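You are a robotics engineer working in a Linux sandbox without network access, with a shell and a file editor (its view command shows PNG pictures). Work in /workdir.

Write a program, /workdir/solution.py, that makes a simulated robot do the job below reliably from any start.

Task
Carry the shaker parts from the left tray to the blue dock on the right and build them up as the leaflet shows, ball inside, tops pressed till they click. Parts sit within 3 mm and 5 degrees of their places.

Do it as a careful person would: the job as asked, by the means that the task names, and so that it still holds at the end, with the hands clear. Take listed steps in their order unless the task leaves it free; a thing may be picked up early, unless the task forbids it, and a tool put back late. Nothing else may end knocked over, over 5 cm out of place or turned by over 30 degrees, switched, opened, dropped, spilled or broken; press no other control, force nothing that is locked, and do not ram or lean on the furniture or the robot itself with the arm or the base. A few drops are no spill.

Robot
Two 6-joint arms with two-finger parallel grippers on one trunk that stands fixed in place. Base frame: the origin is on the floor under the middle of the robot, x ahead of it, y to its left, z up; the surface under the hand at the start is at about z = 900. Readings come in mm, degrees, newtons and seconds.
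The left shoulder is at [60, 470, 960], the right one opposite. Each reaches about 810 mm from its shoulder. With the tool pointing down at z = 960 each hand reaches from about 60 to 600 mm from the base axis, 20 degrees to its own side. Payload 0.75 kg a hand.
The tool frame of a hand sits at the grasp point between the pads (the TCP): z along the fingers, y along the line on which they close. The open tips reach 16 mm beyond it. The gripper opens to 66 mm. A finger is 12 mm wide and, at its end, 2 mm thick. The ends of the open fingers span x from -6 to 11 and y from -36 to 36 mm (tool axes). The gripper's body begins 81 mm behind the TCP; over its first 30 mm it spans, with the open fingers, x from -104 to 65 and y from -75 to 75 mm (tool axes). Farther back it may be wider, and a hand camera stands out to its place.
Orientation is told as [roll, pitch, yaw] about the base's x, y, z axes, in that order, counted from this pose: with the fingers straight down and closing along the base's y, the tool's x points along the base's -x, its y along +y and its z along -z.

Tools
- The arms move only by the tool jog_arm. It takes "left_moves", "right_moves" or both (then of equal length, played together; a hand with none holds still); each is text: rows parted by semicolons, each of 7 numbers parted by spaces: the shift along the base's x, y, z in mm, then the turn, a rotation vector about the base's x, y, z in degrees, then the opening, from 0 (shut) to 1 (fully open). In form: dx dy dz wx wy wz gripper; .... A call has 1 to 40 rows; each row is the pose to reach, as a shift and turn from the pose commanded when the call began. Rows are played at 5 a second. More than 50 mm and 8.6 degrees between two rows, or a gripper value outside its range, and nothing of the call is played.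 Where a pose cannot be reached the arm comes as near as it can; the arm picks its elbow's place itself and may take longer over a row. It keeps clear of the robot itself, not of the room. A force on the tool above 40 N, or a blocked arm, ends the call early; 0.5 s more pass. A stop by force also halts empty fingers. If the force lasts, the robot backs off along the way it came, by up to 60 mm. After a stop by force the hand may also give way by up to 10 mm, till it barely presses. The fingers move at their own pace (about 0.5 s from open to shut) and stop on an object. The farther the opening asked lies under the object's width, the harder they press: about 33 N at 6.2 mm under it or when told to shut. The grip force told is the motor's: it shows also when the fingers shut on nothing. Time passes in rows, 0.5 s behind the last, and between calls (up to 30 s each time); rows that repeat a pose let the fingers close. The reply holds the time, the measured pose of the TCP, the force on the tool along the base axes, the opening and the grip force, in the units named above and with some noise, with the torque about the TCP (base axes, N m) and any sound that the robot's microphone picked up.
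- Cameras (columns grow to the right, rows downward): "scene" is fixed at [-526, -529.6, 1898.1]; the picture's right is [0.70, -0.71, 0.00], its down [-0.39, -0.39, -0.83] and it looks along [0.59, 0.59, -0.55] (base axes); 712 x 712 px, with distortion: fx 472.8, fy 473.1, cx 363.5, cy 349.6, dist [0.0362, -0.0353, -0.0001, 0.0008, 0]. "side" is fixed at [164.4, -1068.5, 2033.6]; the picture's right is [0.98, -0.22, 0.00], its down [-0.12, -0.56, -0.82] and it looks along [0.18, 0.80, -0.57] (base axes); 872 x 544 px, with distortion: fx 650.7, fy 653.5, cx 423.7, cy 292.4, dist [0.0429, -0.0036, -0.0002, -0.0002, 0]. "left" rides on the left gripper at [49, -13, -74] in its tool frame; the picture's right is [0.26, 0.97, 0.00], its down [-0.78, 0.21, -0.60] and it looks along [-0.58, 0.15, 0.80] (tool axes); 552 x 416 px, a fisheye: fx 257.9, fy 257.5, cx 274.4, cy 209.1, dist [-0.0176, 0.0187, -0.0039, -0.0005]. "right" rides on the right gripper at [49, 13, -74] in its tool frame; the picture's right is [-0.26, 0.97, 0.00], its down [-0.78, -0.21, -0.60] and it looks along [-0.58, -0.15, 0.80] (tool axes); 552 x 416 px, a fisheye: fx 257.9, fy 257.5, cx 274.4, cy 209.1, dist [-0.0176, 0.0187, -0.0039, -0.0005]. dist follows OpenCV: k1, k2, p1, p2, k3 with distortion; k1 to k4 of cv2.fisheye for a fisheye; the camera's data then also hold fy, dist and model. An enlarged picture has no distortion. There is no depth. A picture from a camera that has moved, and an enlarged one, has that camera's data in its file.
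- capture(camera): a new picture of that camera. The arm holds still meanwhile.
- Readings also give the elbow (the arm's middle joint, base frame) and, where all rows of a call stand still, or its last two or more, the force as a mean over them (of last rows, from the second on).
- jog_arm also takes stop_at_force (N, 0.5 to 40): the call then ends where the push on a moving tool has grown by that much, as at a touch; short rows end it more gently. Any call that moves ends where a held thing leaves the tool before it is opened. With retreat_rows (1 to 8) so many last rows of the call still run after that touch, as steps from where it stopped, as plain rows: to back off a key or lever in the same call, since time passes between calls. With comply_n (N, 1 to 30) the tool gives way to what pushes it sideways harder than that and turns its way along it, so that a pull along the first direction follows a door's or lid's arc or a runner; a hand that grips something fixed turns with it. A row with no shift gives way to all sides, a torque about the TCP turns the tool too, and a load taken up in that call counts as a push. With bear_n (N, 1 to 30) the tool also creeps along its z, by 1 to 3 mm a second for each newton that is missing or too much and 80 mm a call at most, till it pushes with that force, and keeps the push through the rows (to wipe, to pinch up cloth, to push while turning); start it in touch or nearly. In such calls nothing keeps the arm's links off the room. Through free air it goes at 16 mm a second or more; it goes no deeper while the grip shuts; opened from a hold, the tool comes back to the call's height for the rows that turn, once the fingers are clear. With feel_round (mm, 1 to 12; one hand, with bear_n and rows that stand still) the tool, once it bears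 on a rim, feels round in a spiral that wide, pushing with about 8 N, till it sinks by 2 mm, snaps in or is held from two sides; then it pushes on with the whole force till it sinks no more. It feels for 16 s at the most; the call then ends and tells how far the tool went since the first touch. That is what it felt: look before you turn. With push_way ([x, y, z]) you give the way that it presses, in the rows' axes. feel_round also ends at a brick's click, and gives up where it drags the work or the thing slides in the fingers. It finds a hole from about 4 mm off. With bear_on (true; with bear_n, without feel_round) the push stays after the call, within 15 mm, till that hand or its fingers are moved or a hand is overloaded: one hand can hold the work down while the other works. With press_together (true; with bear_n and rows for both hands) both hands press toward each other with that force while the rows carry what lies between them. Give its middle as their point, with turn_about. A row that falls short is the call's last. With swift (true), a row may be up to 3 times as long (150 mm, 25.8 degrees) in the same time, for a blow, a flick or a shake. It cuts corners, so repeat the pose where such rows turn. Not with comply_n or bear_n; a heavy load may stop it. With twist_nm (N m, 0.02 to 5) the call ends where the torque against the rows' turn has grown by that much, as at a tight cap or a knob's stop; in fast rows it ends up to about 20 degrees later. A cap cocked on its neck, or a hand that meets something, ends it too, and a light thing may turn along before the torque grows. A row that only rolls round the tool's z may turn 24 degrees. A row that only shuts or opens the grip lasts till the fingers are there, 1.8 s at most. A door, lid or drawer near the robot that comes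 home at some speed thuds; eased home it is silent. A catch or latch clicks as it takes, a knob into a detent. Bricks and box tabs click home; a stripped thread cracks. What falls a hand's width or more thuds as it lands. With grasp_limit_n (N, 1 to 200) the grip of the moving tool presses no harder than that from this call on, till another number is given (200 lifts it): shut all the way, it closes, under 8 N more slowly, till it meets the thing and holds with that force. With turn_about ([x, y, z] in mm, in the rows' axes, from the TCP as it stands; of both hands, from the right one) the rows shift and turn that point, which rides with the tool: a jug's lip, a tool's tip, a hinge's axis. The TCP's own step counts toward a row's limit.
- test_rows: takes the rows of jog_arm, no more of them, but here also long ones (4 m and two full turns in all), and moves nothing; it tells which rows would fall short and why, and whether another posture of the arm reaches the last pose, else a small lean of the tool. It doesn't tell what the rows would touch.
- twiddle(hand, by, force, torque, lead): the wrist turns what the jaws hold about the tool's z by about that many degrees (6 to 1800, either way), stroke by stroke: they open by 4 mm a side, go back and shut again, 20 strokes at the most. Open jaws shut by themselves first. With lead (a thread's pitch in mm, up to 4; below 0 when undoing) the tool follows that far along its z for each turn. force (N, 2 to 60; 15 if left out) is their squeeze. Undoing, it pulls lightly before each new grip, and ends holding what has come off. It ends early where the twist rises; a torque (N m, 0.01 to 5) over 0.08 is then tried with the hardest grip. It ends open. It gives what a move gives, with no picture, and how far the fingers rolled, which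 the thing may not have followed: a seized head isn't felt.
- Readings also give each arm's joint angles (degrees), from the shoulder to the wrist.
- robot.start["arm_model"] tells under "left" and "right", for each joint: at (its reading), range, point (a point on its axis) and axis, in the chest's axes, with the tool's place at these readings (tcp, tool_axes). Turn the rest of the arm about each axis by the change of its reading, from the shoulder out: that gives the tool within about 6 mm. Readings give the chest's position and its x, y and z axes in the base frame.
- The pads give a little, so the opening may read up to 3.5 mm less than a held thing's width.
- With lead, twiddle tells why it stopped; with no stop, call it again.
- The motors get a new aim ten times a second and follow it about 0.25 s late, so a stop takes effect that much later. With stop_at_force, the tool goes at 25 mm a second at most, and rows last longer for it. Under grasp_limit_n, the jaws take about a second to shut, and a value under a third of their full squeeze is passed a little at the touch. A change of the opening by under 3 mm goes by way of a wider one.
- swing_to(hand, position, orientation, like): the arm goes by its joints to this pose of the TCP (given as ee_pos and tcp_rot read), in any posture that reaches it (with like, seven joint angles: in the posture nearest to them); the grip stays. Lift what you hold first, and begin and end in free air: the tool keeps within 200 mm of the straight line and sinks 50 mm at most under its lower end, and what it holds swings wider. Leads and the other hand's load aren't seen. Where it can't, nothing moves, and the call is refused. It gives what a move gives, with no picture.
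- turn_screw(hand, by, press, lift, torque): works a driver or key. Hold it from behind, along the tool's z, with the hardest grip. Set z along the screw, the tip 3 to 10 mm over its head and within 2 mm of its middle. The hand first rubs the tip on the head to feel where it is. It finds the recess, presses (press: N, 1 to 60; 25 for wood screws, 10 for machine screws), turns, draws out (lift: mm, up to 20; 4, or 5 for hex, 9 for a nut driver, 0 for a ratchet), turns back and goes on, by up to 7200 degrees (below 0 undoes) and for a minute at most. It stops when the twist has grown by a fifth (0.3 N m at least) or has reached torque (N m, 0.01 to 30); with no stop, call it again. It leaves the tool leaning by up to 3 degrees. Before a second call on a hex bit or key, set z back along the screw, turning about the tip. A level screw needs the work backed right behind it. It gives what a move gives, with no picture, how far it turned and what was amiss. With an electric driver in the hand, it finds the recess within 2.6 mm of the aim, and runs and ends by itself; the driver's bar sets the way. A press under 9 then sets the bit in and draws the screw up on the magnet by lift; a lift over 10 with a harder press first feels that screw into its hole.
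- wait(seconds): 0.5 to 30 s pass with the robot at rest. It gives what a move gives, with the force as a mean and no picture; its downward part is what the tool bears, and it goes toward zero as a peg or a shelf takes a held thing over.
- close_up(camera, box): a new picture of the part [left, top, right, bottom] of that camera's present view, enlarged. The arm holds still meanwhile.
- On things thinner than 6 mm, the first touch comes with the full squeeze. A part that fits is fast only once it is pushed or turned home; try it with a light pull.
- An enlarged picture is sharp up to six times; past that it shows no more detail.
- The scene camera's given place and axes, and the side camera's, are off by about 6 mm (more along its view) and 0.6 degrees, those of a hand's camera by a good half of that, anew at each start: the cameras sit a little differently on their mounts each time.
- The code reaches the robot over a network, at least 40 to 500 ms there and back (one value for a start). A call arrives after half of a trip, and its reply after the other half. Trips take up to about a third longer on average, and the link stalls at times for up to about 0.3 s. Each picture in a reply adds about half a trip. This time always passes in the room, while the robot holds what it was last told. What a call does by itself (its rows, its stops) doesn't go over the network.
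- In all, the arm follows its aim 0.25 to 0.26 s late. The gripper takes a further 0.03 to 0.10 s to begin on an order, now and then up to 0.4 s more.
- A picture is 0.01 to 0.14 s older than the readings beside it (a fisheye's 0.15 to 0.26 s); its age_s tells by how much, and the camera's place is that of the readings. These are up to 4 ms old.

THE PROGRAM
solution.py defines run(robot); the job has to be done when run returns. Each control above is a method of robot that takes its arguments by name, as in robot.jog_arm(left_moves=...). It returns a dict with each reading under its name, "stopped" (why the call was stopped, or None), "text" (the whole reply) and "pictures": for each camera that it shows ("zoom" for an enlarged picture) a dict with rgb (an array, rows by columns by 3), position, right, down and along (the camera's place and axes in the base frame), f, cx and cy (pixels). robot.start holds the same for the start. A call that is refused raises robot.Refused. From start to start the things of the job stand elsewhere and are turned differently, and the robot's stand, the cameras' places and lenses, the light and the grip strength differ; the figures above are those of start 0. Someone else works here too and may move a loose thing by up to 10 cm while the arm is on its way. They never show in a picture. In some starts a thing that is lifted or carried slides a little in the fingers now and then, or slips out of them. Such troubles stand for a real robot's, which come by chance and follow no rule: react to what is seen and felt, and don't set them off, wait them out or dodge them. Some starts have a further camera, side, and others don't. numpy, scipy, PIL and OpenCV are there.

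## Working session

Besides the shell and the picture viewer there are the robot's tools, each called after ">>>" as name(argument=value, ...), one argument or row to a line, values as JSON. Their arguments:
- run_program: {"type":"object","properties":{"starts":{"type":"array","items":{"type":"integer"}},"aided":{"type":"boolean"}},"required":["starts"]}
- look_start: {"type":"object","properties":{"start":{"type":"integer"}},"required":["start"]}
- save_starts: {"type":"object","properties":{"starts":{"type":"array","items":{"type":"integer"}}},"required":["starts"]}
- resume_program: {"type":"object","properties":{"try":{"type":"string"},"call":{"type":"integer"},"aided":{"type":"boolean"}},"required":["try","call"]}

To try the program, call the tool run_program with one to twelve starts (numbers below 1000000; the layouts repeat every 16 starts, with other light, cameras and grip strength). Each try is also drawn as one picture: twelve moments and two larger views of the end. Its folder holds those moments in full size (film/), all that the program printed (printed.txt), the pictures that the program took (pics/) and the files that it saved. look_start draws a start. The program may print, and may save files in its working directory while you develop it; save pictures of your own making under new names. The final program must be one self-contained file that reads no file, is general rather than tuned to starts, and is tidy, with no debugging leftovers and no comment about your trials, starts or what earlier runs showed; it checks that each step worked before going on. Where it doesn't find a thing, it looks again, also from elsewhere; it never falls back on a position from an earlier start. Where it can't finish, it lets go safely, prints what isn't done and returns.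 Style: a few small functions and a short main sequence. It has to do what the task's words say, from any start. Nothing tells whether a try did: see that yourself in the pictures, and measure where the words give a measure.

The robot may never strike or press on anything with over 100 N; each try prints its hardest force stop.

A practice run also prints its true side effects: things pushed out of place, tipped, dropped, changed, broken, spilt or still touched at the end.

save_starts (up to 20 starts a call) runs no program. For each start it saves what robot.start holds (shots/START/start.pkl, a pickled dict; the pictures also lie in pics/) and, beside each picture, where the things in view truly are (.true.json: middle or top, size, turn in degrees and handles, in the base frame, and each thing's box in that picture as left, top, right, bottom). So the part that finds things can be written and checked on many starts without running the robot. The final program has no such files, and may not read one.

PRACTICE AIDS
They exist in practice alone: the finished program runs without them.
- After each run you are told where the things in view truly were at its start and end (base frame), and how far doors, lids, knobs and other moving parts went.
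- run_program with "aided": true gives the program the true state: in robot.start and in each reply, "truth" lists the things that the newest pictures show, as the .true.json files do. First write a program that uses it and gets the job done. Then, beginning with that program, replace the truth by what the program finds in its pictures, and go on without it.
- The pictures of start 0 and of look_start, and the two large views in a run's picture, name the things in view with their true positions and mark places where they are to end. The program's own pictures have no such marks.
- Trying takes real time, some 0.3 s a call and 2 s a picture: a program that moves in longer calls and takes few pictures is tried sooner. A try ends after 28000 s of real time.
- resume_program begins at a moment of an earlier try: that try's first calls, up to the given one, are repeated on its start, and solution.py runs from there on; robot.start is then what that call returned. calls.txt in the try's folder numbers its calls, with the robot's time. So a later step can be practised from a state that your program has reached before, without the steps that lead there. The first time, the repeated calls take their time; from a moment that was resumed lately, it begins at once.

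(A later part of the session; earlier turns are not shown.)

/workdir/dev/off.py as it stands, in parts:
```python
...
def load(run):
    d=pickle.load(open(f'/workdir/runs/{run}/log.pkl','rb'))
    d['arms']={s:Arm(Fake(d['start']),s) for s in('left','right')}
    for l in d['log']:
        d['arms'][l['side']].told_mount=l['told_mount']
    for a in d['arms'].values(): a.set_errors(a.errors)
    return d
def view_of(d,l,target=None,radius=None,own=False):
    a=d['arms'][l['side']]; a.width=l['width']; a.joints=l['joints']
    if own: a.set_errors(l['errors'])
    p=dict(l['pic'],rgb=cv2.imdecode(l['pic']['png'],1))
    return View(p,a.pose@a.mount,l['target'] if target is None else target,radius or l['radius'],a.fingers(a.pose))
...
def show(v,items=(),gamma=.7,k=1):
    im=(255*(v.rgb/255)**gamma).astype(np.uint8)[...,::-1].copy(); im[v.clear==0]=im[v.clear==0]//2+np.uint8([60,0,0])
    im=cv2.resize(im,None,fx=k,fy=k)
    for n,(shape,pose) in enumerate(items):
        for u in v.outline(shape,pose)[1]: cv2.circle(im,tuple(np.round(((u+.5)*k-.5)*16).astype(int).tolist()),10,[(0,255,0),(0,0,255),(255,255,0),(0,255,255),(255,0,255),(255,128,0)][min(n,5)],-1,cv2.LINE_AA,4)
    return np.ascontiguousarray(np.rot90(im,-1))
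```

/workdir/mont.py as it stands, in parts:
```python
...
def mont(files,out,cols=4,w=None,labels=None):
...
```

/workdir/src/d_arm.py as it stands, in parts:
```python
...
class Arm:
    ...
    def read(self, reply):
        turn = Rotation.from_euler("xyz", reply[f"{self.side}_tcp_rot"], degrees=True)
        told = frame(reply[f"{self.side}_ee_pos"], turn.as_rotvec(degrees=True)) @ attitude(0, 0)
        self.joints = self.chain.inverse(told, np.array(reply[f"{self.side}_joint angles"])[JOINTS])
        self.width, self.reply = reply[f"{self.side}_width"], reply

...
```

```bash
cd /workdir && ls . src dev runs && cat src/a_geometry.py src/b_shapes.py
```

```text
.:
dev
lay.py
mont.py
pics
runs
shots
solution.py
src
start0
v

dev:
an1.py
an2.py
base.py
cal1.pkl
exp1.py
exp2.py
exp3.py
fitlib.py
hooks.py
off.py
t.py

runs:
002_start0
003_start0
004_start0
004_start1
004_start2
006_start0
006_start1
007_start0
007_start1
008_start0
008_start1

src:
a_geometry.py
b_shapes.py
c_vision.py
d_arm.py
"""Build the cocktail shaker in its dock.

Both arms first calibrate themselves on the tray and the dock with their hand cameras. Each part is
then found by its outline, set down between the arms by the left hand, and built in by the right.
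Lengths are in mm, angles in degrees, poses are 4 x 4 matrices in the base frame.
"""
from dataclasses import dataclass
from functools import cached_property
from itertools import product

import cv2
import numpy as np
from numpy.linalg import inv, norm
from scipy.optimize import least_squares
from scipy.spatial.transform import Rotation

COUNTER = 900.0
UP = np.array([0.0, 0.0, 1.0])


class Trouble(Exception):
    """A step did not work."""


# ---------------------------------------------------------------- poses

def frame(shift=(0, 0, 0), turn=(0, 0, 0)):
    """The pose (or poses) with this shift and this rotation vector."""
    shift, turn = np.broadcast_arrays(np.asarray(shift, float), np.radians(turn))
    pose = np.tile(np.eye(4), shift.shape[:-1] + (1, 1))
    pose[..., :3, :3] = Rotation.from_rotvec(turn.copy()).as_matrix()
    pose[..., :3, 3] = shift
    return pose


def gap(pose, origin):
    """Shift and rotation vector, along the base axes, that lead from origin to pose."""
    turn = Rotation.from_matrix(pose[..., :3, :3] @ np.swapaxes(origin[..., :3, :3], -1, -2))
    return np.concatenate([place(pose) - place(origin), turn.as_rotvec(degrees=True)], -1)


def moved(pose, step):
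    """The pose after a shift and a turn about its own origin, both along the base axes."""
    step = np.asarray(step, float)
    return frame(place(pose) + step[..., :3], step[..., 3:]) @ frame(-place(pose)) @ pose


def place(pose):
    return pose[..., :3, 3]


def raised(pose, height):
    return frame(UP * height) @ pose


def apply(pose, points):
    return points @ np.swapaxes(pose[..., :3, :3], -1, -2) + pose[..., None, :3, 3]


def unit(vectors):
    return vectors / (norm(vectors, axis=-1, keepdims=True) + 1e-12)


def bearing(vector):
    return np.degrees(np.arctan2(vector[..., 1], vector[..., 0]))


def lean(pose):
    """Angle between the pose's z axis and the vertical."""
    return np.degrees(np.arccos(np.clip(pose[..., 2, 2], -1, 1)))


def attitude(heading, tilt):
    """A tool that points down, leaning toward the heading by tilt, its jaws closing level."""
    return (frame(turn=np.multiply.outer(heading, UP))
            @ frame(turn=np.multiply.outer(180 - np.asarray(tilt), [0, 1, 0])))


def grid(*axes):
    return np.stack(np.meshgrid(*axes, indexing="ij"), -1).reshape(-1, len(axes)).astype(float)


# ---------------------------------------------------------------- shapes

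def circle(radius, height, count, centre=(0, 0)):
    """Points and tangents of a level circle."""
    angle = np.arange(count) * 2 * np.pi / count
    out = np.c_[np.cos(angle), np.sin(angle), 0 * angle]
    return radius * out + [*centre, height], np.cross(UP, out)


def joined(curves):
    return [np.concatenate(column) for column in zip(*curves)]


class Lathe:
    """A round body: its profile as (radius, height) from the foot up, and its sharp rings."""

    def __init__(self, profile, rings=()):
        self.radii, self.heights = np.array(profile, float).T
        self.radius, self.height = self.radii.max(), self.heights[-1]
        self.rings = [circle(r, z, 48) for r, z in rings]

    def radius_at(self, z):
        return np.interp(z, self.heights, self.radii)

    def hides(self, points, eye, margin=-0.3):
        """Which of the points the body hides from the eye."""
        z = np.union1d(self.heights, np.linspace(0, self.height, 16))
        share = (z - points[:, 2:]) / (eye[2] - points[:, 2:] + 1e-6)
        crossing = points[:, None, :2] + share[..., None] * (eye[:2] - points[:, None, :2])
        inside = norm(crossing, axis=2) < self.radius_at(z) + margin
        return (inside & (share > 1e-4) & (share < 1)).any(1)

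    def flanks(self, eye):
        """The lines along which the eye's rays graze the body."""
        z = np.linspace(0.02, 0.98, 25) * self.height
        r, slope = self.radius_at(z), (self.radius_at(z + 0.1) - self.radius_at(z - 0.1)) / 0.2
        cosine = (r + slope * (eye[2] - z)) / (norm(eye[:2]) + 1e-6)
        z, r, slope, cosine = (column[abs(cosine) < 1] for column in (z, r, slope, cosine))
        for side in (-1, 1):
            angle = np.arctan2(eye[1], eye[0]) + side * np.arccos(cosine)
            out = np.c_[np.cos(angle), np.sin(angle), 0 * angle]
            yield r[:, None] * out + z[:, None] * UP, unit(slope[:, None] * out + UP)

    def outline(self, eye):
        """Points and tangents of the edges that show from the eye, all in the body's frame."""
        points, tangents = joined([*self.rings, *self.flanks(eye)])
        shown = ~self.hides(points, eye)
        return points[shown], tangents[shown]


class Ball(Lathe):
    def __init__(self, radius):
        angle = np.linspace(0, np.pi, 13)
        super().__init__(radius * np.c_[np.sin(angle), 1 - np.cos(angle)])

    def outline(self, eye):
        centre = UP * self.radius
        depth = self.radius ** 2 / norm(eye - centre)
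        points, tangents = circle(np.sqrt(self.radius ** 2 - depth ** 2), depth, 72)
        facing = aimed(centre, eye)
        return apply(facing, points), tangents @ facing[:3, :3].T


class Slab:
    """A dark rectangular plate with rounded edges, and the rings that stand on it."""

    def __init__(self, size, rounding, rings=()):
        self.half, self.height, self.rounding = np.array(size[:2]) / 2, size[2], rounding
        self.radius = norm(self.half)
        self.rings = [circle(r, z, 36, centre) for centre, r, z in rings]

    def sides(self, eye):
        for out in np.array([[1, 0, 0], [0, 1, 0], [-1, 0, 0], [0, -1, 0]]):
            along = np.cross(UP, out)
            reach, length = abs(out[:2]) @ self.half, abs(along[:2]) @ self.half
            level = self.height - self.rounding if eye @ out < reach else self.rounding
            core = (reach - self.rounding) * out + level * UP
            edge = core + self.rounding * unit(np.cross(along, eye - core))
            points = edge + np.outer(np.linspace(-0.85, 0.85, 40) * length, along)
            yield points, np.tile(along, (40, 1))

    def outline(self, eye):
        return joined([*self.sides(eye), *self.rings])


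def aimed(eye, target):
    """A pose at the eye whose z axis points at the target."""
    way = unit(target - eye)
    return frame(eye) @ attitude(bearing(way), np.degrees(np.arccos(-way[2])))


SHAKER_SEAT, JIGGER_SEAT = (0, 32), (0, -45)
SEAT_FLOOR = 16.0
TRAY_FLOOR = 4.0
TRAY = Slab((190, 270, 12), 1.0)
DOCK = Slab((100, 170, 16), 2.0, [(SHAKER_SEAT, 27, 40), (SHAKER_SEAT, 32, 40),
                                  (JIGGER_SEAT, 22.25, 25), (JIGGER_SEAT, 26, 25)])
```

```bash
cd /workdir && cat src/c_vision.py src/d_arm.py
```

```text
# ---------------------------------------------------------------- seeing

def pixels(picture, rays):
    """Where rays, given in the camera's axes, fall in a picture."""
    off_axis = norm(rays[..., :2], axis=-1, keepdims=True) + 1e-9
    angle = np.arctan2(off_axis, rays[..., 2:])
    if picture.get("model") == "fisheye":
        spread = angle * np.polyval([*picture["dist"][::-1], 1], angle ** 2)
    else:
        spread = np.tan(np.minimum(angle, 1.5))
    focal = [picture["f"], picture.get("fy", picture["f"])]
    return rays[..., :2] / off_axis * spread * focal + [picture["cx"], picture["cy"]]


def camera_pose(picture):
    axes = np.array([picture["right"], picture["down"], picture["along"]]).T
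    return frame(picture["position"], Rotation.from_matrix(axes).as_rotvec(degrees=True))


def sample(image, at, border=cv2.BORDER_REPLICATE):
    return cv2.remap(image, np.float32(at), None, cv2.INTER_LINEAR, borderMode=border)


class View:
    """A hand camera's picture, redrawn as by a pinhole camera that looks straight at a target."""

    SIZE = 440

    def __init__(self, picture, camera, target, radius, fingers):
        self.camera, self.pose = camera, aimed(place(camera), target)
        self.scale = 2 * radius / self.SIZE
        self.focal = norm(target - place(camera)) / self.scale
        self.eye, self.to_view = place(camera), inv(self.pose)
        steps = (np.arange(self.SIZE) - self.SIZE / 2) / self.focal
        rays = np.dstack([*np.meshgrid(steps, steps), np.ones((self.SIZE, self.SIZE))])
        source = pixels(picture, rays @ (inv(camera) @ self.pose)[:3, :3].T)
        self.rgb = sample(np.float32(picture["rgb"]), source)
        self.tone = np.sqrt(cv2.GaussianBlur(self.rgb, (0, 0), 0.8) + 4)
        clear = sample(np.ones(picture["rgb"].shape[:2], np.uint8), source, cv2.BORDER_CONSTANT)
        for corners in fingers:
            cv2.fillConvexPoly(clear, cv2.convexHull(np.int32(self.project(corners))), 0)
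        self.clear = cv2.erode(clear, np.ones((7, 7)), borderValue=0)

    def project(self, points):
        seen = apply(self.to_view, points)
        return seen[..., :2] * (self.focal / np.maximum(seen[..., 2:], 5)) + self.SIZE / 2

    def cells(self, at):
        """Rows and columns of the pixels nearest to these picture positions."""
        index = np.clip(at + 0.5, 0, self.SIZE - 1).astype(int)
        return index[..., 1], index[..., 0]

    def outline(self, shape, pose, others=()):
        """The shape's visible edge points, with their positions and normals in the picture."""
        points, tangents = shape.outline(place(inv(pose) @ self.pose))
        points, ahead = apply(pose, points), apply(pose, points + 0.1 * tangents)
        at = self.project(points)
        normals = unit(self.project(ahead) - at)[:, ::-1] * [-1, 1]
        shown = self.clear[self.cells(at)] > 0
        for other, where in others:
            shown &= ~other.hides(apply(inv(where), points), place(inv(where) @ self.pose), 1)
        return points[shown], at[shown], normals[shown]

    def edges_near(self, at, normals, reach, darker=False):
        """Offset (pixels) and clearness (0 to 1) of the best edge along each normal."""
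        step = max(0.5, reach / 25)
        offsets = np.arange(-int(reach / step) - 2, int(reach / step) + 3) * step
        line = at[:, None] + normals[:, None] * offsets[:, None]
        along = normals[:, None, ::-1] * [1, -1]
        profile = sum(sample(self.tone, line + k * along) for k in (-3, -1.5, 0, 1.5, 3)) / 5
        change = (profile[:, 2:] - profile[:, :-2]) / (2 * step)
        slope = np.maximum(change[..., 0], 0) if darker else norm(change, axis=2)
        before, here, after = slope[:, :-2], slope[:, 1:-1], slope[:, 2:]
        peaks = here * (here > before) * (here >= after)
        nearness = np.exp(-(offsets[2:-2] / reach) ** 2)
        best = np.arange(len(at)), (np.sqrt(peaks) * nearness).argmax(1)
        bend = np.minimum(before[best] - 2 * here[best] + after[best], -1e-9)
        fine = np.clip((before[best] - after[best]) / (2 * bend), -1, 1)
        return offsets[2:-2][best[1]] + step * fine, np.minimum(peaks[best] / 0.12, 1) ** 2


@dataclass
class Sighting:
    pose: np.ndarray
    match: float            # share of the visible outline that lies on edges
    certainty: np.ndarray   # inverse covariance of the shift and turn


def edge_equations(view, shape, pose, reach, others, darker):
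    """How a small step of the pose moves each outline point, and how far off its edge lies (mm)."""
    points, at, normals = view.outline(shape, pose, others)
    if not len(points):
        return np.zeros((0, 6)), np.zeros(0), np.zeros(0)
    offsets, weights = view.edges_near(at, normals, max(reach / view.scale, 2), darker)
    nudged = apply(moved(pose, 0.01 * np.eye(6)) @ inv(pose), points)
    slopes = ((view.project(nudged) - at) * normals).sum(2).T / 0.01
    return slopes * view.scale, offsets * view.scale, weights


def fit(views, shape, guess, doubt, reaches=(2.5, 1.5, 1, 0.6), others=(), darker=False):
    """Pull the shape's outline onto the edges; doubt tells how far off the guess may be."""
    pose, prior = guess, np.diag(np.array(doubt, float) ** -2)
    grain = max(0.15, 0.6 * max(view.scale for view in views))
    for reach in reaches:
        slopes, offsets, clearness = joined(
            edge_equations(view, shape, pose, reach, others, darker) for view in views)
        step = np.zeros(6)
        for width in np.geomspace(max(reach, grain), max(reach / 4, grain), 5):
            weights = clearness / (1 + ((offsets - slopes @ step) / width) ** 2) ** 2
            weighted = slopes.T * weights / (3 * width) ** 2
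            certainty = weighted @ slopes + prior
            step = np.linalg.solve(certainty, weighted @ offsets + prior @ gap(guess, pose))
        pose = moved(pose, step)
    hits = clearness * (abs(offsets - slopes @ step) < 2 * grain)
    return Sighting(pose, hits.sum() / max(len(hits), 40), certainty)


def darkness(rgb):
    return np.clip(2 - 4 * rgb[..., 0] / np.percentile(rgb[..., 0], 85), 0, 1)


def blueness(rgb):
    return np.clip(8 * (rgb[..., 2] - rgb[..., 0]) / (rgb[..., 2] + 20), 0, 1)


def spot_slab(view, slab, tint):
    """Rough pose of the plate: where the counter has a patch of its size and tint."""
    cell, span = 5.0, int(slab.radius / 5) + 5
    xs, ys = np.arange(0, 900, cell), view.eye[1] + np.arange(-600, 600, cell)
    at = view.project(grid(xs, ys, [COUNTER + slab.height])).reshape(len(xs), len(ys), 2)
    plan = np.float32((tint(view.rgb) - 0.5) * view.clear)[view.cells(at)]
    steps = np.arange(-span, span + 1) * cell
    found = []
    for yaw in range(-90, 90, 5):
        local = apply(frame(turn=-yaw * UP), grid(steps, steps, [0]))
        beyond = (abs(local[:, :2]) - slab.half).max(1).reshape(len(steps), -1)
        inside, border = beyond < -3, (beyond > 3) & (beyond < 22)
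        score = cv2.filter2D(plan, -1, inside / inside.sum() - border / border.sum(),
                             borderType=cv2.BORDER_CONSTANT)
        i, j = np.unravel_index(score.argmax(), score.shape)
        found.append((score[i, j], xs[i], ys[j], yaw))
    score, x, y, yaw = max(found)
    return frame((x, y, COUNTER), yaw * UP) if score > 0.45 else None


def fit_slab(view, slab, guess, reach):
    """Fit the plate's border first, then all of it, whichever way round matches better."""
    border = Slab((*2 * slab.half, slab.height), slab.rounding)
    doubt = [2 * reach] * 3 + [reach / 3] * 3
    rough = fit([view], border, guess, doubt, np.geomspace(reach, 2, 6), darker=True).pose
    ways = [rough, rough @ frame(turn=180 * UP)] if slab.rings else [rough]
    return max((fit([view], slab, way, doubt, (3, 2, 1.5, 1, 1)) for way in ways),
               key=lambda sighting: sighting.match)


# ---------------------------------------------------------------- arms

JOINTS = [0, 1, 3, 4, 5, 6]
FULL_OPEN = 66.0
DROOP = np.array([0, 0.9, 0.5, 0, 0.05, 0])                # mean lag of the joints behind their aim
STICKING = np.array([0.1, 0.7, 0.33, 0.12, 0.15, 0.1])     # what friction adds to it, either way
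FINGER = [np.array([(x,y,z) for z,xs,ys in [(17,(-7,8),(-1,4)),(-40,(-12,20),(-1,38))] for x in xs for y in ys]),np.array([(x,y,z) for z,xs,ys in [(-65,(-12,25),(-1,38)),(-40,(-12,25),(-1,38))] for x in xs for y in ys])]


class Chain:
    """The arm's nominal kinematics."""

    def __init__(self, model, chest):
        self.zero, self.limits = np.array(model["at"])[JOINTS], np.array(model["range"])[JOINTS]
        self.axes = unit(np.array(model["axis"])[JOINTS])
        self.points = np.array(model["point"])[JOINTS] + chest
        turn = Rotation.from_matrix(np.array(model["tool_axes"]).T).as_rotvec(degrees=True)
        self.tool = frame(np.add(model["tcp"], chest), turn)
        self.twists = np.zeros((6, 4, 4))
        self.twists[:, :3, :3] = np.cross(np.eye(3), self.axes[:, None])
        self.twists[:, :3, 3] = np.cross(self.points, self.axes)

    def links(self, joints):
        angles = np.radians(joints - self.zero)[..., None, None]
        turns = (np.eye(4) + np.sin(angles) * self.twists
                 + (1 - np.cos(angles)) * (self.twists @ self.twists))
        for k in range(1, 6):
            turns[..., k, :, :] = turns[..., k - 1, :, :] @ turns[..., k, :, :]
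        return turns

    def forward(self, joints):
        return self.links(joints)[..., 5, :, :] @ self.tool

    def jacobian(self, joints):
        links = self.links(joints)
        axes = (links[..., :3, :3] @ self.axes[..., None])[..., 0]
        points = apply(links, self.points[:, None])[..., 0, :]
        levers = place(links[..., 5:, :, :] @ self.tool) - points
        return np.swapaxes(np.concatenate([np.radians(np.cross(axes, levers)), axes], -1), -1, -2)

    def inverse(self, pose, seed=None):
        """Joint angles that come nearest to the pose (or poses), by default with the elbow up."""
        joints = self.facing(pose) if seed is None else seed
        for _ in range(14):
            slopes = self.jacobian(joints)
            across = np.swapaxes(slopes, -1, -2)
            miss = gap(pose, self.forward(joints))[..., None]
            step = np.linalg.solve(across @ slopes + 1e-3 * np.eye(6), across @ miss)[..., 0]
            step /= np.maximum(abs(step).max(-1, keepdims=True) / 25, 1)
            joints = np.clip(joints + step, *self.limits.T)
            if abs(step).max() < 1e-3:
                break
        return joints

    def facing(self, pose):
        """A bent posture that is turned toward the pose."""
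        way = bearing(place(pose) - self.points[0])
        swing = (way - bearing(self.points[4] - self.points[0])) * self.axes[0, 2]
        roll = (bearing(pose[..., :3, 1]) - way + 90) % 360 - 180
        roll = roll * -np.sign(self.axes[5] @ self.tool[:3, 2])
        return np.stack(np.broadcast_arrays(self.zero[0] + swing, 5, 85, 0, 70, roll), -1)


class Arm:
    """One arm with its camera. Its poses are true ones: the readings, set right by calibration."""

    def __init__(self, robot, side):
        self.robot, self.side = robot, side
        self.chain = Chain(robot.start["arm_model"][side], np.array(robot.start["chest position"]))
        self.shoulder = self.chain.points[1]
        self.read(robot.wait(seconds=0.5))
        self.lens = robot.capture(camera=side)["pictures"][side]
        self.told_mount = inv(self.chain.forward(self.joints)) @ camera_pose(self.lens)
        self.set_errors(np.zeros(16))
        self.aim, self.droop = self.joints - DROOP / 2, DROOP
        self.opening = FULL_OPEN

    def set_errors(self, errors):
        """Six joint offsets, the camera's shift and turn on its mount, the base's shift and yaw."""
        self.errors, self.offsets = errors, errors[:6]
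        self.mount = moved(self.told_mount, errors[6:12])
        self.base = frame(errors[12:15])

    def read(self, reply):
        turn = Rotation.from_euler("xyz", reply[f"{self.side}_tcp_rot"], degrees=True)
        told = frame(reply[f"{self.side}_ee_pos"], turn.as_rotvec(degrees=True)) @ attitude(0, 0)
        self.joints = self.chain.inverse(told, np.array(reply[f"{self.side}_joint angles"])[JOINTS])
        self.width, self.reply = reply[f"{self.side}_width"], reply

    def pose_at(self, joints):
        return self.base @ self.chain.forward(joints + self.offsets)

    @property
    def pose(self):
        return self.pose_at(self.joints)

    def joints_for(self, pose):
        return self.chain.inverse(inv(self.base) @ pose) - self.offsets

    def ease(self, pose):
        """Degrees that the joints have to spare at the pose; below zero it is out of reach."""
        joints = self.joints_for(pose)
        low, high = self.chain.limits.T + [[0, 0, 20, 0, 110, 0], [0] * 6]
        spare = np.minimum(joints - low, high - joints).min(-1) - 5
        return np.where(norm(gap(pose, self.pose_at(joints)), axis=-1) < 0.5, spare, -90)

    def play(self, aims, openings=None):
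        """Command these joint angles, a row each."""
        steps = gap(self.chain.forward(np.array(aims)), self.chain.forward(self.aim))
        openings = np.broadcast_to(self.opening if openings is None else openings, len(steps))
        rows = np.c_[steps, np.clip(openings / FULL_OPEN, 0, 1)]
        text = "; ".join(" ".join(f"{value:.3f}" for value in row) for row in rows)
        self.read(self.robot.jog_arm(**{f"{self.side}_moves": text}))
        self.aim, self.opening = aims[-1], openings[-1]
        if self.reply["stopped"]:
            self.aim = self.joints - DROOP
            raise Trouble(f"the {self.side} arm was stopped: {self.reply['stopped']}")

    def move(self, goal, pace=30.0):
        """Go straight to the pose, pace mm a row, aiming ahead of the joints' droop and friction."""
        way = gap(goal, self.pose)
        count = int(max(norm(way[:3]) / pace, norm(way[3:]) / 6)) + 1
        path = self.joints_for(moved(self.pose, np.outer(np.linspace(0, 1, count + 1), way)))
        steps = np.diff(path, axis=0)
        lag = np.clip(self.joints - self.aim, self.droop - STICKING, self.droop + STICKING)
        aims = []
        for joints, step in zip(path, [steps[0], *steps]):
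            lag = np.where(abs(step) > 0.03, self.droop - np.sign(step) * STICKING, lag)
            aims.append(joints - lag)
        aims.append(aims[-1])
        for first in range(0, len(aims), 40):
            self.play(aims[first:first + 40])
        lag = self.joints - self.aim
        if norm(way) < 40:
            self.droop = np.clip(self.droop, lag - STICKING, lag + STICKING)
        else:
            self.droop = (self.droop + DROOP) / 2

    def settle(self, goal, within=1.0):
        """Go to the pose and correct until the readings agree."""
        for _ in range(10):
            miss = gap(goal, self.pose)
            if norm(miss * [1, 1, 0.5, 0.7, 0.7, 0.3]) < within:
                return
            self.move(goal, 12)

    def rest(self):
        for _ in range(6):
            before = self.pose
            self.read(self.robot.wait(seconds=0.5))
            if norm(gap(self.pose, before)) < 1:
                return

    def fingers(self, pose):
        """Corners of the convex pieces that make up the fingers."""
        return [apply(pose, (piece + [0, self.width / 2, 0]) * [1, side, 1])
                for piece in FINGER for side in (-1, 1)]

    def snap(self, target, radius):
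        """An enlarged picture of what lies within radius of the target."""
        camera = self.pose @ self.mount
        ring = circle(radius, norm(target - place(camera)), 24)[0]
        at = pixels(self.lens, apply(inv(camera) @ aimed(place(camera), target), ring))
        size = self.lens["rgb"].shape[1::-1]
        box = np.clip([at.min(0) - 1, at.max(0) + 2], 0, size).astype(int)
        if np.ptp(box, axis=0).min() < 16 or np.ptp(at, axis=0).max() > 0.7 * size[1]:
            picture = self.robot.capture(camera=self.side)["pictures"][self.side]
        else:
            picture = self.robot.close_up(camera=self.side, box=box.ravel().tolist())["pictures"]["zoom"]
        self.joints = self.chain.inverse(camera_pose(picture) @ inv(self.told_mount), self.joints)
        return View(picture, self.pose @ self.mount, target, radius, self.fingers(self.pose))

    def viewpoint(self, target, swing, slant, distance, ahead=10):
        """The tool pose whose camera sees the target from that side, slant and distance."""
        turn = attitude(bearing(target - self.shoulder) + swing, np.subtract(slant, ahead))
        sight = unit(np.array([-np.tan(np.radians(ahead)), -self.mount[1, 3] / 150, 1]))
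        return frame(target) @ turn @ frame(-place(self.mount) - np.multiply.outer(distance, sight))
```

```bash
cd /workdir && cat dev/hooks.py dev/exp3.py dev/off.py mont.py
```

```text
# ======== development hooks
import pickle as _pk, time as _time
np.set_printoptions(precision=2,suppress=True,linewidth=200)
LOG=[]; TAG=['']
def P(*a): print(*a,file=open('out.txt','a'))
_vinit=View.__init__
def _vi(self,picture,*a,**k):
    _vinit(self,picture,*a,**k); self.picture=picture
View.__init__=_vi
_snap=Arm.snap
def _sn(self,target,radius):
    v=_snap(self,target,radius)
    p=dict(v.picture); p['png']=cv2.imencode('.png',p.pop('rgb'))[1]
    import inspect
    LOG.append(dict(side=self.side,joints=self.joints,errors=self.errors,width=self.width,target=np.array(target),radius=radius,pic=p,tag=TAG[0],pose=self.pose,camera=v.camera,told_mount=self.told_mount,clock=self.reply['clock'],stack=[f.function for f in inspect.stack(0)[1:6]]))
    v.index=len(LOG)-1
    return v
Arm.snap=_sn
def save(robot,**kw):
    st=dict(robot.start); st['pictures']={k:dict(v,rgb=np.zeros(v['rgb'].shape[:2]+(0,))) for k,v in st.get('pictures',{}).items()}
    _pk.dump(dict(log=LOG,start=st,**kw),open('log.pkl','wb'))
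def look(arm,target,radius,swing,slant,dist,ahead=14):
    c=grid(swing+np.array([0,-15,15,-30,30]),slant+np.arange(-20,41,5),dist+np.arange(-80,161,40))
    poses=arm.viewpoint(target,*c.T,ahead)
    cost=norm((c-[swing,slant,dist])/[20,10,60],axis=1)+1e3*(arm.ease(poses)<0)+1e3*(poses[:,2,3]<1070)
    k=cost.argmin()
    P('look',arm.side,c[k],cost[k],place(poses[k]))
    arm.move(poses[k]); e=gap(poses[k],arm.pose); arm.rest(); P('   miss',e,gap(poses[k],arm.pose))
    return arm.snap(target,radius)
def run(robot):
  try:
    L,R=Arm(robot,'left'),Arm(robot,'right')
    found={}
    home=lambda a,s:frame((250,s*430,1200))@attitude(-s*10,5)
    for a,s,slab,tint in((R,-1,DOCK,blueness),(L,1,TRAY,darkness)):
        p=a.pose.copy(); p[2,3]=1180; a.move(p); a.move(frame((260,s*330,1220))@attitude(-s*10,10)); a.rest(); TAG[0]='wide'
        v=a.snap(np.array([400,s*300,900.]),450); found[slab]=spot_slab(v,slab,tint); P(found[slab])
    for a,s,slab,other in((R,-1,DOCK,TRAY),(L,1,TRAY,DOCK)):
        TAG[0]='dock' if slab is DOCK else 'tray'; d=slab.radius*1.3+140
        for sw,sl,dd in((0,10,1),(0,40,1),(55,35,1),(110,5,1),(0,-5,.9),(-110,5,1),(-55,35,1),(0,25,1.25)):
            look(a,place(found[slab]),slab.radius*1.15+25,sw,sl,d*dd)
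        TAG[0]='tray' if slab is DOCK else 'dock'
        (L if a is R else R).move(home(a,-s))
        for sw in(0,-s*25):
            look(a,place(found[other]),other.radius+50,sw,55,520)
        a.move(home(a,s))
    TAG[0]='tile'
    c=place(found[TRAY])
    for dx,dy,sw in((-50,-250,0),(110,-250,0),(110,-80,20),(-50,-80,-20),(-50,80,20),(110,80,-20),(110,240,10),(-50,240,20)):
        look(L,c+[dx,dy,20],170,sw,25,380)
    if 'truth' in robot.start and robot.start['left_ee_pos'][0]>329 and robot.start['left_ee_pos'][0]<330:
        TAG[0]='hand'; X=np.array([330,-130,1080.])
        L.move(L.viewpoint(X+[0,0,50],-24,90,330,8)); L.rest()
        for h in(0,90,-90):
            R.move(frame(X)@attitude(h,0)); R.settle(frame(X)@attitude(h,0)); R.rest(); P(gap(R.pose,frame(X)@attitude(h,0)))
            L.snap(X+[0,0,70],125); LOG[-1]['other']=R.joints
  finally: save(robot)
"""offline helpers"""
import sys,glob,pickle,json,os
sys.path[:0]=['/workdir']
from mont import mont
for _f in sorted(glob.glob('/workdir/src/*.py')): exec(compile(open(_f).read(),_f,'exec'))
np.set_printoptions(precision=2,suppress=True,linewidth=200)
class Fake:
    def __init__(s,st): s.start=st
    def wait(s,**k): return s.start
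    def capture(s,camera): return s.start
def load(run):
    d=pickle.load(open(f'/workdir/runs/{run}/log.pkl','rb'))
    d['arms']={s:Arm(Fake(d['start']),s) for s in('left','right')}
    for l in d['log']:
        d['arms'][l['side']].told_mount=l['told_mount']
    for a in d['arms'].values(): a.set_errors(a.errors)
    return d
def view_of(d,l,target=None,radius=None,own=False):
    a=d['arms'][l['side']]; a.width=l['width']; a.joints=l['joints']
    if own: a.set_errors(l['errors'])
    p=dict(l['pic'],rgb=cv2.imdecode(l['pic']['png'],1))
    return View(p,a.pose@a.mount,l['target'] if target is None else target,radius or l['radius'],a.fingers(a.pose))
def truth(s):
    T={}
    for k in os.listdir('/workdir/shots'):
      if int(k)%16==s%16:
        for f in glob.glob(f'/workdir/shots/{k}/pics/*.true.json'):
            for t in json.load(open(f))['things']:
                if t['name']=='plastic cup': T.setdefault('cups',{})[tuple(t['centre'])]=t
                else: T[t['name']]=t
    return T
def show(v,items=(),gamma=.7,k=1):
    im=(255*(v.rgb/255)**gamma).astype(np.uint8)[...,::-1].copy(); im[v.clear==0]=im[v.clear==0]//2+np.uint8([60,0,0])
    im=cv2.resize(im,None,fx=k,fy=k)
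    for n,(shape,pose) in enumerate(items):
        for u in v.outline(shape,pose)[1]: cv2.circle(im,tuple(np.round(((u+.5)*k-.5)*16).astype(int).tolist()),10,[(0,255,0),(0,0,255),(255,255,0),(0,255,255),(255,0,255),(255,128,0)][min(n,5)],-1,cv2.LINE_AA,4)
    return np.ascontiguousarray(np.rot90(im,-1))
import sys,cv2,numpy as np
def mont(files,out,cols=4,w=None,labels=None):
    ims=[cv2.imread(f) if isinstance(f,str) else f for f in files]
    w=w or ims[0].shape[1]
    h=max(int(i.shape[0]*w/i.shape[1]) for i in ims)
    rows=(len(ims)+cols-1)//cols
    M=np.zeros((rows*h,cols*w,3),np.uint8)
    for k,i in enumerate(ims):
        hh=int(i.shape[0]*w/i.shape[1])
        i=cv2.resize(i,(w,hh),interpolation=cv2.INTER_AREA)
        lab=labels[k] if labels else (files[k][-28:] if isinstance(files[k],str) else str(k))
        cv2.putText(i,str(lab),(3,14),0,0.45,(0,255,255),1)
        M[k//cols*h:k//cols*h+hh,k%cols*w:k%cols*w+w]=i
    cv2.imwrite(out,M)
if __name__=='__main__':
    mont(sys.argv[4:],sys.argv[1],int(sys.argv[2]),int(sys.argv[3]))
```

>>> run_program(
  starts=[0],
  aided=true,
)

```text
start 0: the program ran to its end; ended at 224 s after 119 calls; force stops 0; side effects: none; picture: runs/009_start0/film.png
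truly, at the start (base frame, mm): shaker tin middle [351.0, 403.0, 957.0], turned -86.0 degrees; chilling ball middle [452.0, 402.0, 920.0], turned -67.0 degrees; copper jigger middle [394.0, 336.0, 939.0], turned 103.0 degrees; strainer top middle [365.0, 209.0, 930.0], turned -6.0 degrees; shaker cap middle [574.0, 373.0, 911.0], turned 25.0 degrees; drying tray middle [402.0, 311.0, 906.0], turned -86.0 degrees; plastic cup middle [400.0, 510.0, 944.0], turned -90.0 degrees; shaker dock middle [420.0, -370.0, 920.0], turned -90.0 degrees; plastic cup middle [510.0, 510.0, 944.0], turned 10.0 degrees; plastic cup middle [360.0, 610.0, 944.0], turned 60.0 degrees; plastic cup middle [470.0, 600.0, 944.0], turned -40.0 degrees; lane two send button middle [621.0, 202.0, 902.0], slid to -0.0 (shut 0.0, open 2.0); lane one send button middle [650.0, 437.0, 902.0], slid to -0.0 (shut 0.0, open 2.0); lane five send button middle [629.0, -494.0, 902.0], slid to -0.0 (shut 0.0, open 2.0); sponge middle [370.0, -810.0, 916.0]; jigger middle [600.0, 630.0, 944.0], turned -90.0 degrees
truly, at the end (base frame, mm): shaker tin middle [351.0, 403.0, 957.0], turned -86.0 degrees; chilling ball middle [452.0, 402.0, 920.0], turned -67.0 degrees; copper jigger middle [394.0, 336.0, 939.0], turned 103.0 degrees; strainer top middle [365.0, 209.0, 930.0], turned -6.0 degrees; shaker cap middle [574.0, 373.0, 911.0], turned 25.0 degrees; shaker dock middle [420.0, -370.0, 920.0], turned -90.0 degrees; drying tray middle [402.0, 311.0, 906.0], turned -86.0 degrees; lane three send button middle [607.0, -30.0, 902.0], slid to -0.0 (shut 0.0, open 2.0); lane four send button middle [611.0, -261.0, 902.0], slid to -0.0 (shut 0.0, open 2.0); lane two send button middle [621.0, 202.0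, 902.0], slid to -0.0 (shut 0.0, open 2.0); leaflet middle [739.0, -137.0, 1033.0], turned -93.0 degrees
truly, parts that move: lane two send button slides from 0 (shut) to 2 (open) mm: -0 at the start, -0 to -0 on the way, -0 at the end; lane one send button slides from 0 (shut) to 2 (open) mm: -0 at the start, -0 to -0 on the way, -0 at the end; lane five send button slides from 0 (shut) to 2 (open) mm: -0 at the start, -0 to -0 on the way, -0 at the end; lane four send button slides from 0 (shut) to 2 (open) mm: -0 at the start, -0 to -0 on the way, -0 at the end; lane three send button slides from 0 (shut) to 2 (open) mm: -0 at the start, -0 to -0 on the way, -0 at the end
```

```bash
cd /workdir && rm -f v/*.png; cat runs/009_start0/out.txt; cat > dev/t.py <<'E'
exec(open('/workdir/dev/off.py').read())
d=load('009_start0')
ims=[show(view_of(d,l)) for l in d['log']]
mont(ims[:24],'v/a.png',6,330,[f"{i} {l['side']} {l['tag']}" for i,l in enumerate(d['log'])][:24])
mont(ims[22:],'v/b.png',4,440,[f"{i} {l['side']} {l['tag']}" for i,l in enumerate(d['log'])][22:])
E
python dev/t.py
```

```text
[[   1.     0.     0.   415. ]
 [   0.     1.     0.  -398.4]
 [   0.     0.     1.   900. ]
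 [   0.     0.     0.     1. ]]
[[  1.    -0.09   0.   380.  ]
 [  0.09   1.     0.   293.9 ]
 [  0.     0.     1.   900.  ]
 [  0.     0.     0.     1.  ]]
look right [  0.   10.  268.2] 0.0 [ 409.78 -389.8  1086.42]
   miss [-0.32 -0.3  -1.48 -0.06  0.29  0.08] [-1.02 -0.3  -1.38 -0.06  0.29  0.08]
look right [  0.   40.  308.2] 0.6666666666666666 [ 293.07 -409.87 1090.27]
   miss [ 2.37  2.13 -6.03 -0.12  0.59  0.08] [ 2.47  2.23 -4.73 -0.12  0.59  0.08]
look right [ 55.   30.  268.2] 0.5 [ 379.49 -455.97 1074.01]
   miss [-0.51  0.93 -0.39  0.13  0.05  0.11] [-0.71  1.13 -0.69  0.17  0.14  0.13]
look right [110.    5.  268.2] 0.0 [ 400.23 -392.37 1086.01]
   miss [0.03 0.83 0.21 0.22 0.02 0.09] [-0.17  0.73 -0.09  0.22  0.02  0.09]
look right [  0.     0.   281.38] 0.8333333333333337 [ 441.35 -382.32 1097.32]
   miss [-0.85 -0.02  0.22 -0.17 -0.14 -0.27] [-1.05  0.08 -0.08 -0.19 -0.04 -0.27]
look right [-110.     5.   268.2] 0.0 [ 422.43 -412.51 1086.01]
   miss [-1.57  0.29  0.21  0.04  0.29 -0.07] [-1.37  0.39  0.31  0.04  0.29  0.03]
look right [-55.   30.  268.2] 0.5 [ 373.05 -345.34 1074.01]
   miss [-1.15 -0.24 -1.59 -0.42 -0.02 -0.1 ] [-0.95 -0.44 -1.49 -0.42 -0.02 -0.2 ]
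look right [  0.    25.   335.25] 0.0 [ 333.8  -399.36 1139.74]
   miss [ 1.8   0.94 -1.86  0.02  0.41 -0.  ] [ 2.    0.94 -2.46 -0.    0.51 -0.  ]
look right [  0.  55. 520.] 0.0 [ 220.43   -7.63 1173.32]
   miss [ 0.83  0.07  1.52  0.16 -0.4   0.19] [ 1.23 -0.53  0.92  0.1  -0.29  0.15]
look right [ 25.  55. 520.] 0.0 [ 362.81  -46.82 1173.32]
   miss [-0.49  2.48  2.62  0.4   0.09  0.01] [-0.79  2.48  2.02  0.4   0.09 -0.09]
look left [  0.   10.  354.6] 0.0 [ 355.71  288.3  1169.69]
   miss [ 0.11  0.5  -3.31  0.42  0.34 -0.23] [ 0.01  0.7  -3.61  0.46  0.43 -0.13]
look left [  0.   40.  354.6] 0.0 [ 239.74  352.1  1124.27]
   miss [ 0.84 -0.2  -5.73  0.75  0.62 -0.04] [ 1.04 -0.3  -5.53  0.72  0.75  0.02]
look left [ 55.   35.  354.6] 0.0 [ 269.93  221.26 1136.57]
   miss [ 1.23  0.26 -1.53  0.46  0.12  0.36] [ 1.23  0.56 -2.03  0.3   0.03  0.09]
look left [110.    5.  354.6] 0.0 [ 397.18  296.29 1170.29]
   miss [ 0.18  0.39 -1.41  0.05  0.29  0.04] [ 0.08  0.39 -1.61  0.16  0.37  0.02]
look left [  0.     0.   279.14] 0.8333333333333334 [ 400.02  271.1  1093.63]
   miss [-0.78 -0.1  -2.37  0.2   0.57 -0.39] [-0.68 -0.1  -1.87  0.15  0.49 -0.29]
look left [-110.     5.   354.6] 0.0 [ 365.3   303.12 1170.29]
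   miss [-0.9   0.42 -1.11 -0.01 -0.14 -0.13] [-0.8   0.32 -1.01 -0.01 -0.14 -0.13]
look left [-55.   35.  354.6] 0.0 [ 349.39  422.17 1136.57]
   miss [-0.81 -0.03 -1.53 -0.23  0.26  0.28] [-0.61 -0.03 -1.33 -0.23  0.26  0.18]
look left [  0.    25.   443.25] 0.0 [ 258.83  333.17 1235.76]
   miss [ 1.93 -1.13 -2.04  0.44  0.79  0.18] [ 1.93 -1.13 -2.44  0.44  0.79  0.18]
look left [  0.  55. 520.] 0.0 [ 258.57  -96.27 1172.1 ]
   miss [ 1.07 -1.37  0.   -0.16 -0.15 -0.09] [ 1.17 -1.17 -0.1  -0.06 -0.11 -0.09]
look left [-25.  60. 520.] 0.5 [ 401.98  -36.07 1141.53]
   miss [-1.12  0.73  0.93 -0.19  0.22 -0.07] [-1.22  0.83  0.63 -0.19  0.22 -0.07]
look left [  0.  25. 380.] 0.0 [ 261.45  117.01 1198.64]
   miss [-0.35 -1.19 -0.66  0.47  0.19 -0.4 ] [-0.45 -0.59 -0.96  0.47  0.19 -0.4 ]
look left [  0.  30. 340.] 0.8333333333333334 [ 406.39  105.04 1154.48]
   miss [2.49 0.64 0.98 0.21 0.07 0.4 ] [2.19 0.54 0.78 0.35 0.08 0.33]
look left [ 20.  25. 380.] 0.0 [ 389.78  213.9  1198.64]
   miss [-0.82  1.2   3.84 -0.31 -0.55  0.39] [-0.72  0.9   3.54 -0.31 -0.55  0.29]
look left [-20.  25. 380.] 0.0 [ 269.26  293.62 1198.64]
   miss [-1.04  0.02 -2.76  0.41  0.53 -0.02] [-0.74 -0.28 -2.66  0.32  0.49 -0.02]
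look left [ 20.  25. 380.] 0.0 [ 231.68  354.47 1198.64]
   miss [ 2.68 -1.63 -3.36  0.48  0.8   0.11] [ 3.18 -1.93 -3.26  0.49  0.6  -0.09]
look left [-20.  25. 380.] 0.0 [ 396.97  411.17 1198.64]
   miss [ 1.77 -0.23 -1.16  0.29  0.64 -0.12] [ 1.57 -0.53 -1.46  0.29  0.64 -0.02]
look left [ 10.  25. 380.] 0.0 [ 402.52  485.   1198.64]
   miss [ 0.82  1.1  -1.66 -0.    0.32  0.25] [ 0.72  1.   -1.96 -0.    0.32  0.25]
look left [ 20.  25. 380.] 0.0 [ 257.97  464.22 1198.64]
   miss [ 1.47 -0.78 -1.96  0.05  0.99 -0.  ] [ 1.87 -0.78 -1.76  0.05  0.99 -0.1 ]
[ 0.4 -0.2 -1.3 -0.   0.  -0. ]
[ 0.3 -0.5 -0.8 -0.2  0.1 -0.1]
[ 0.1 -0.2  1.5  0.3 -0.1 -0. ]
```

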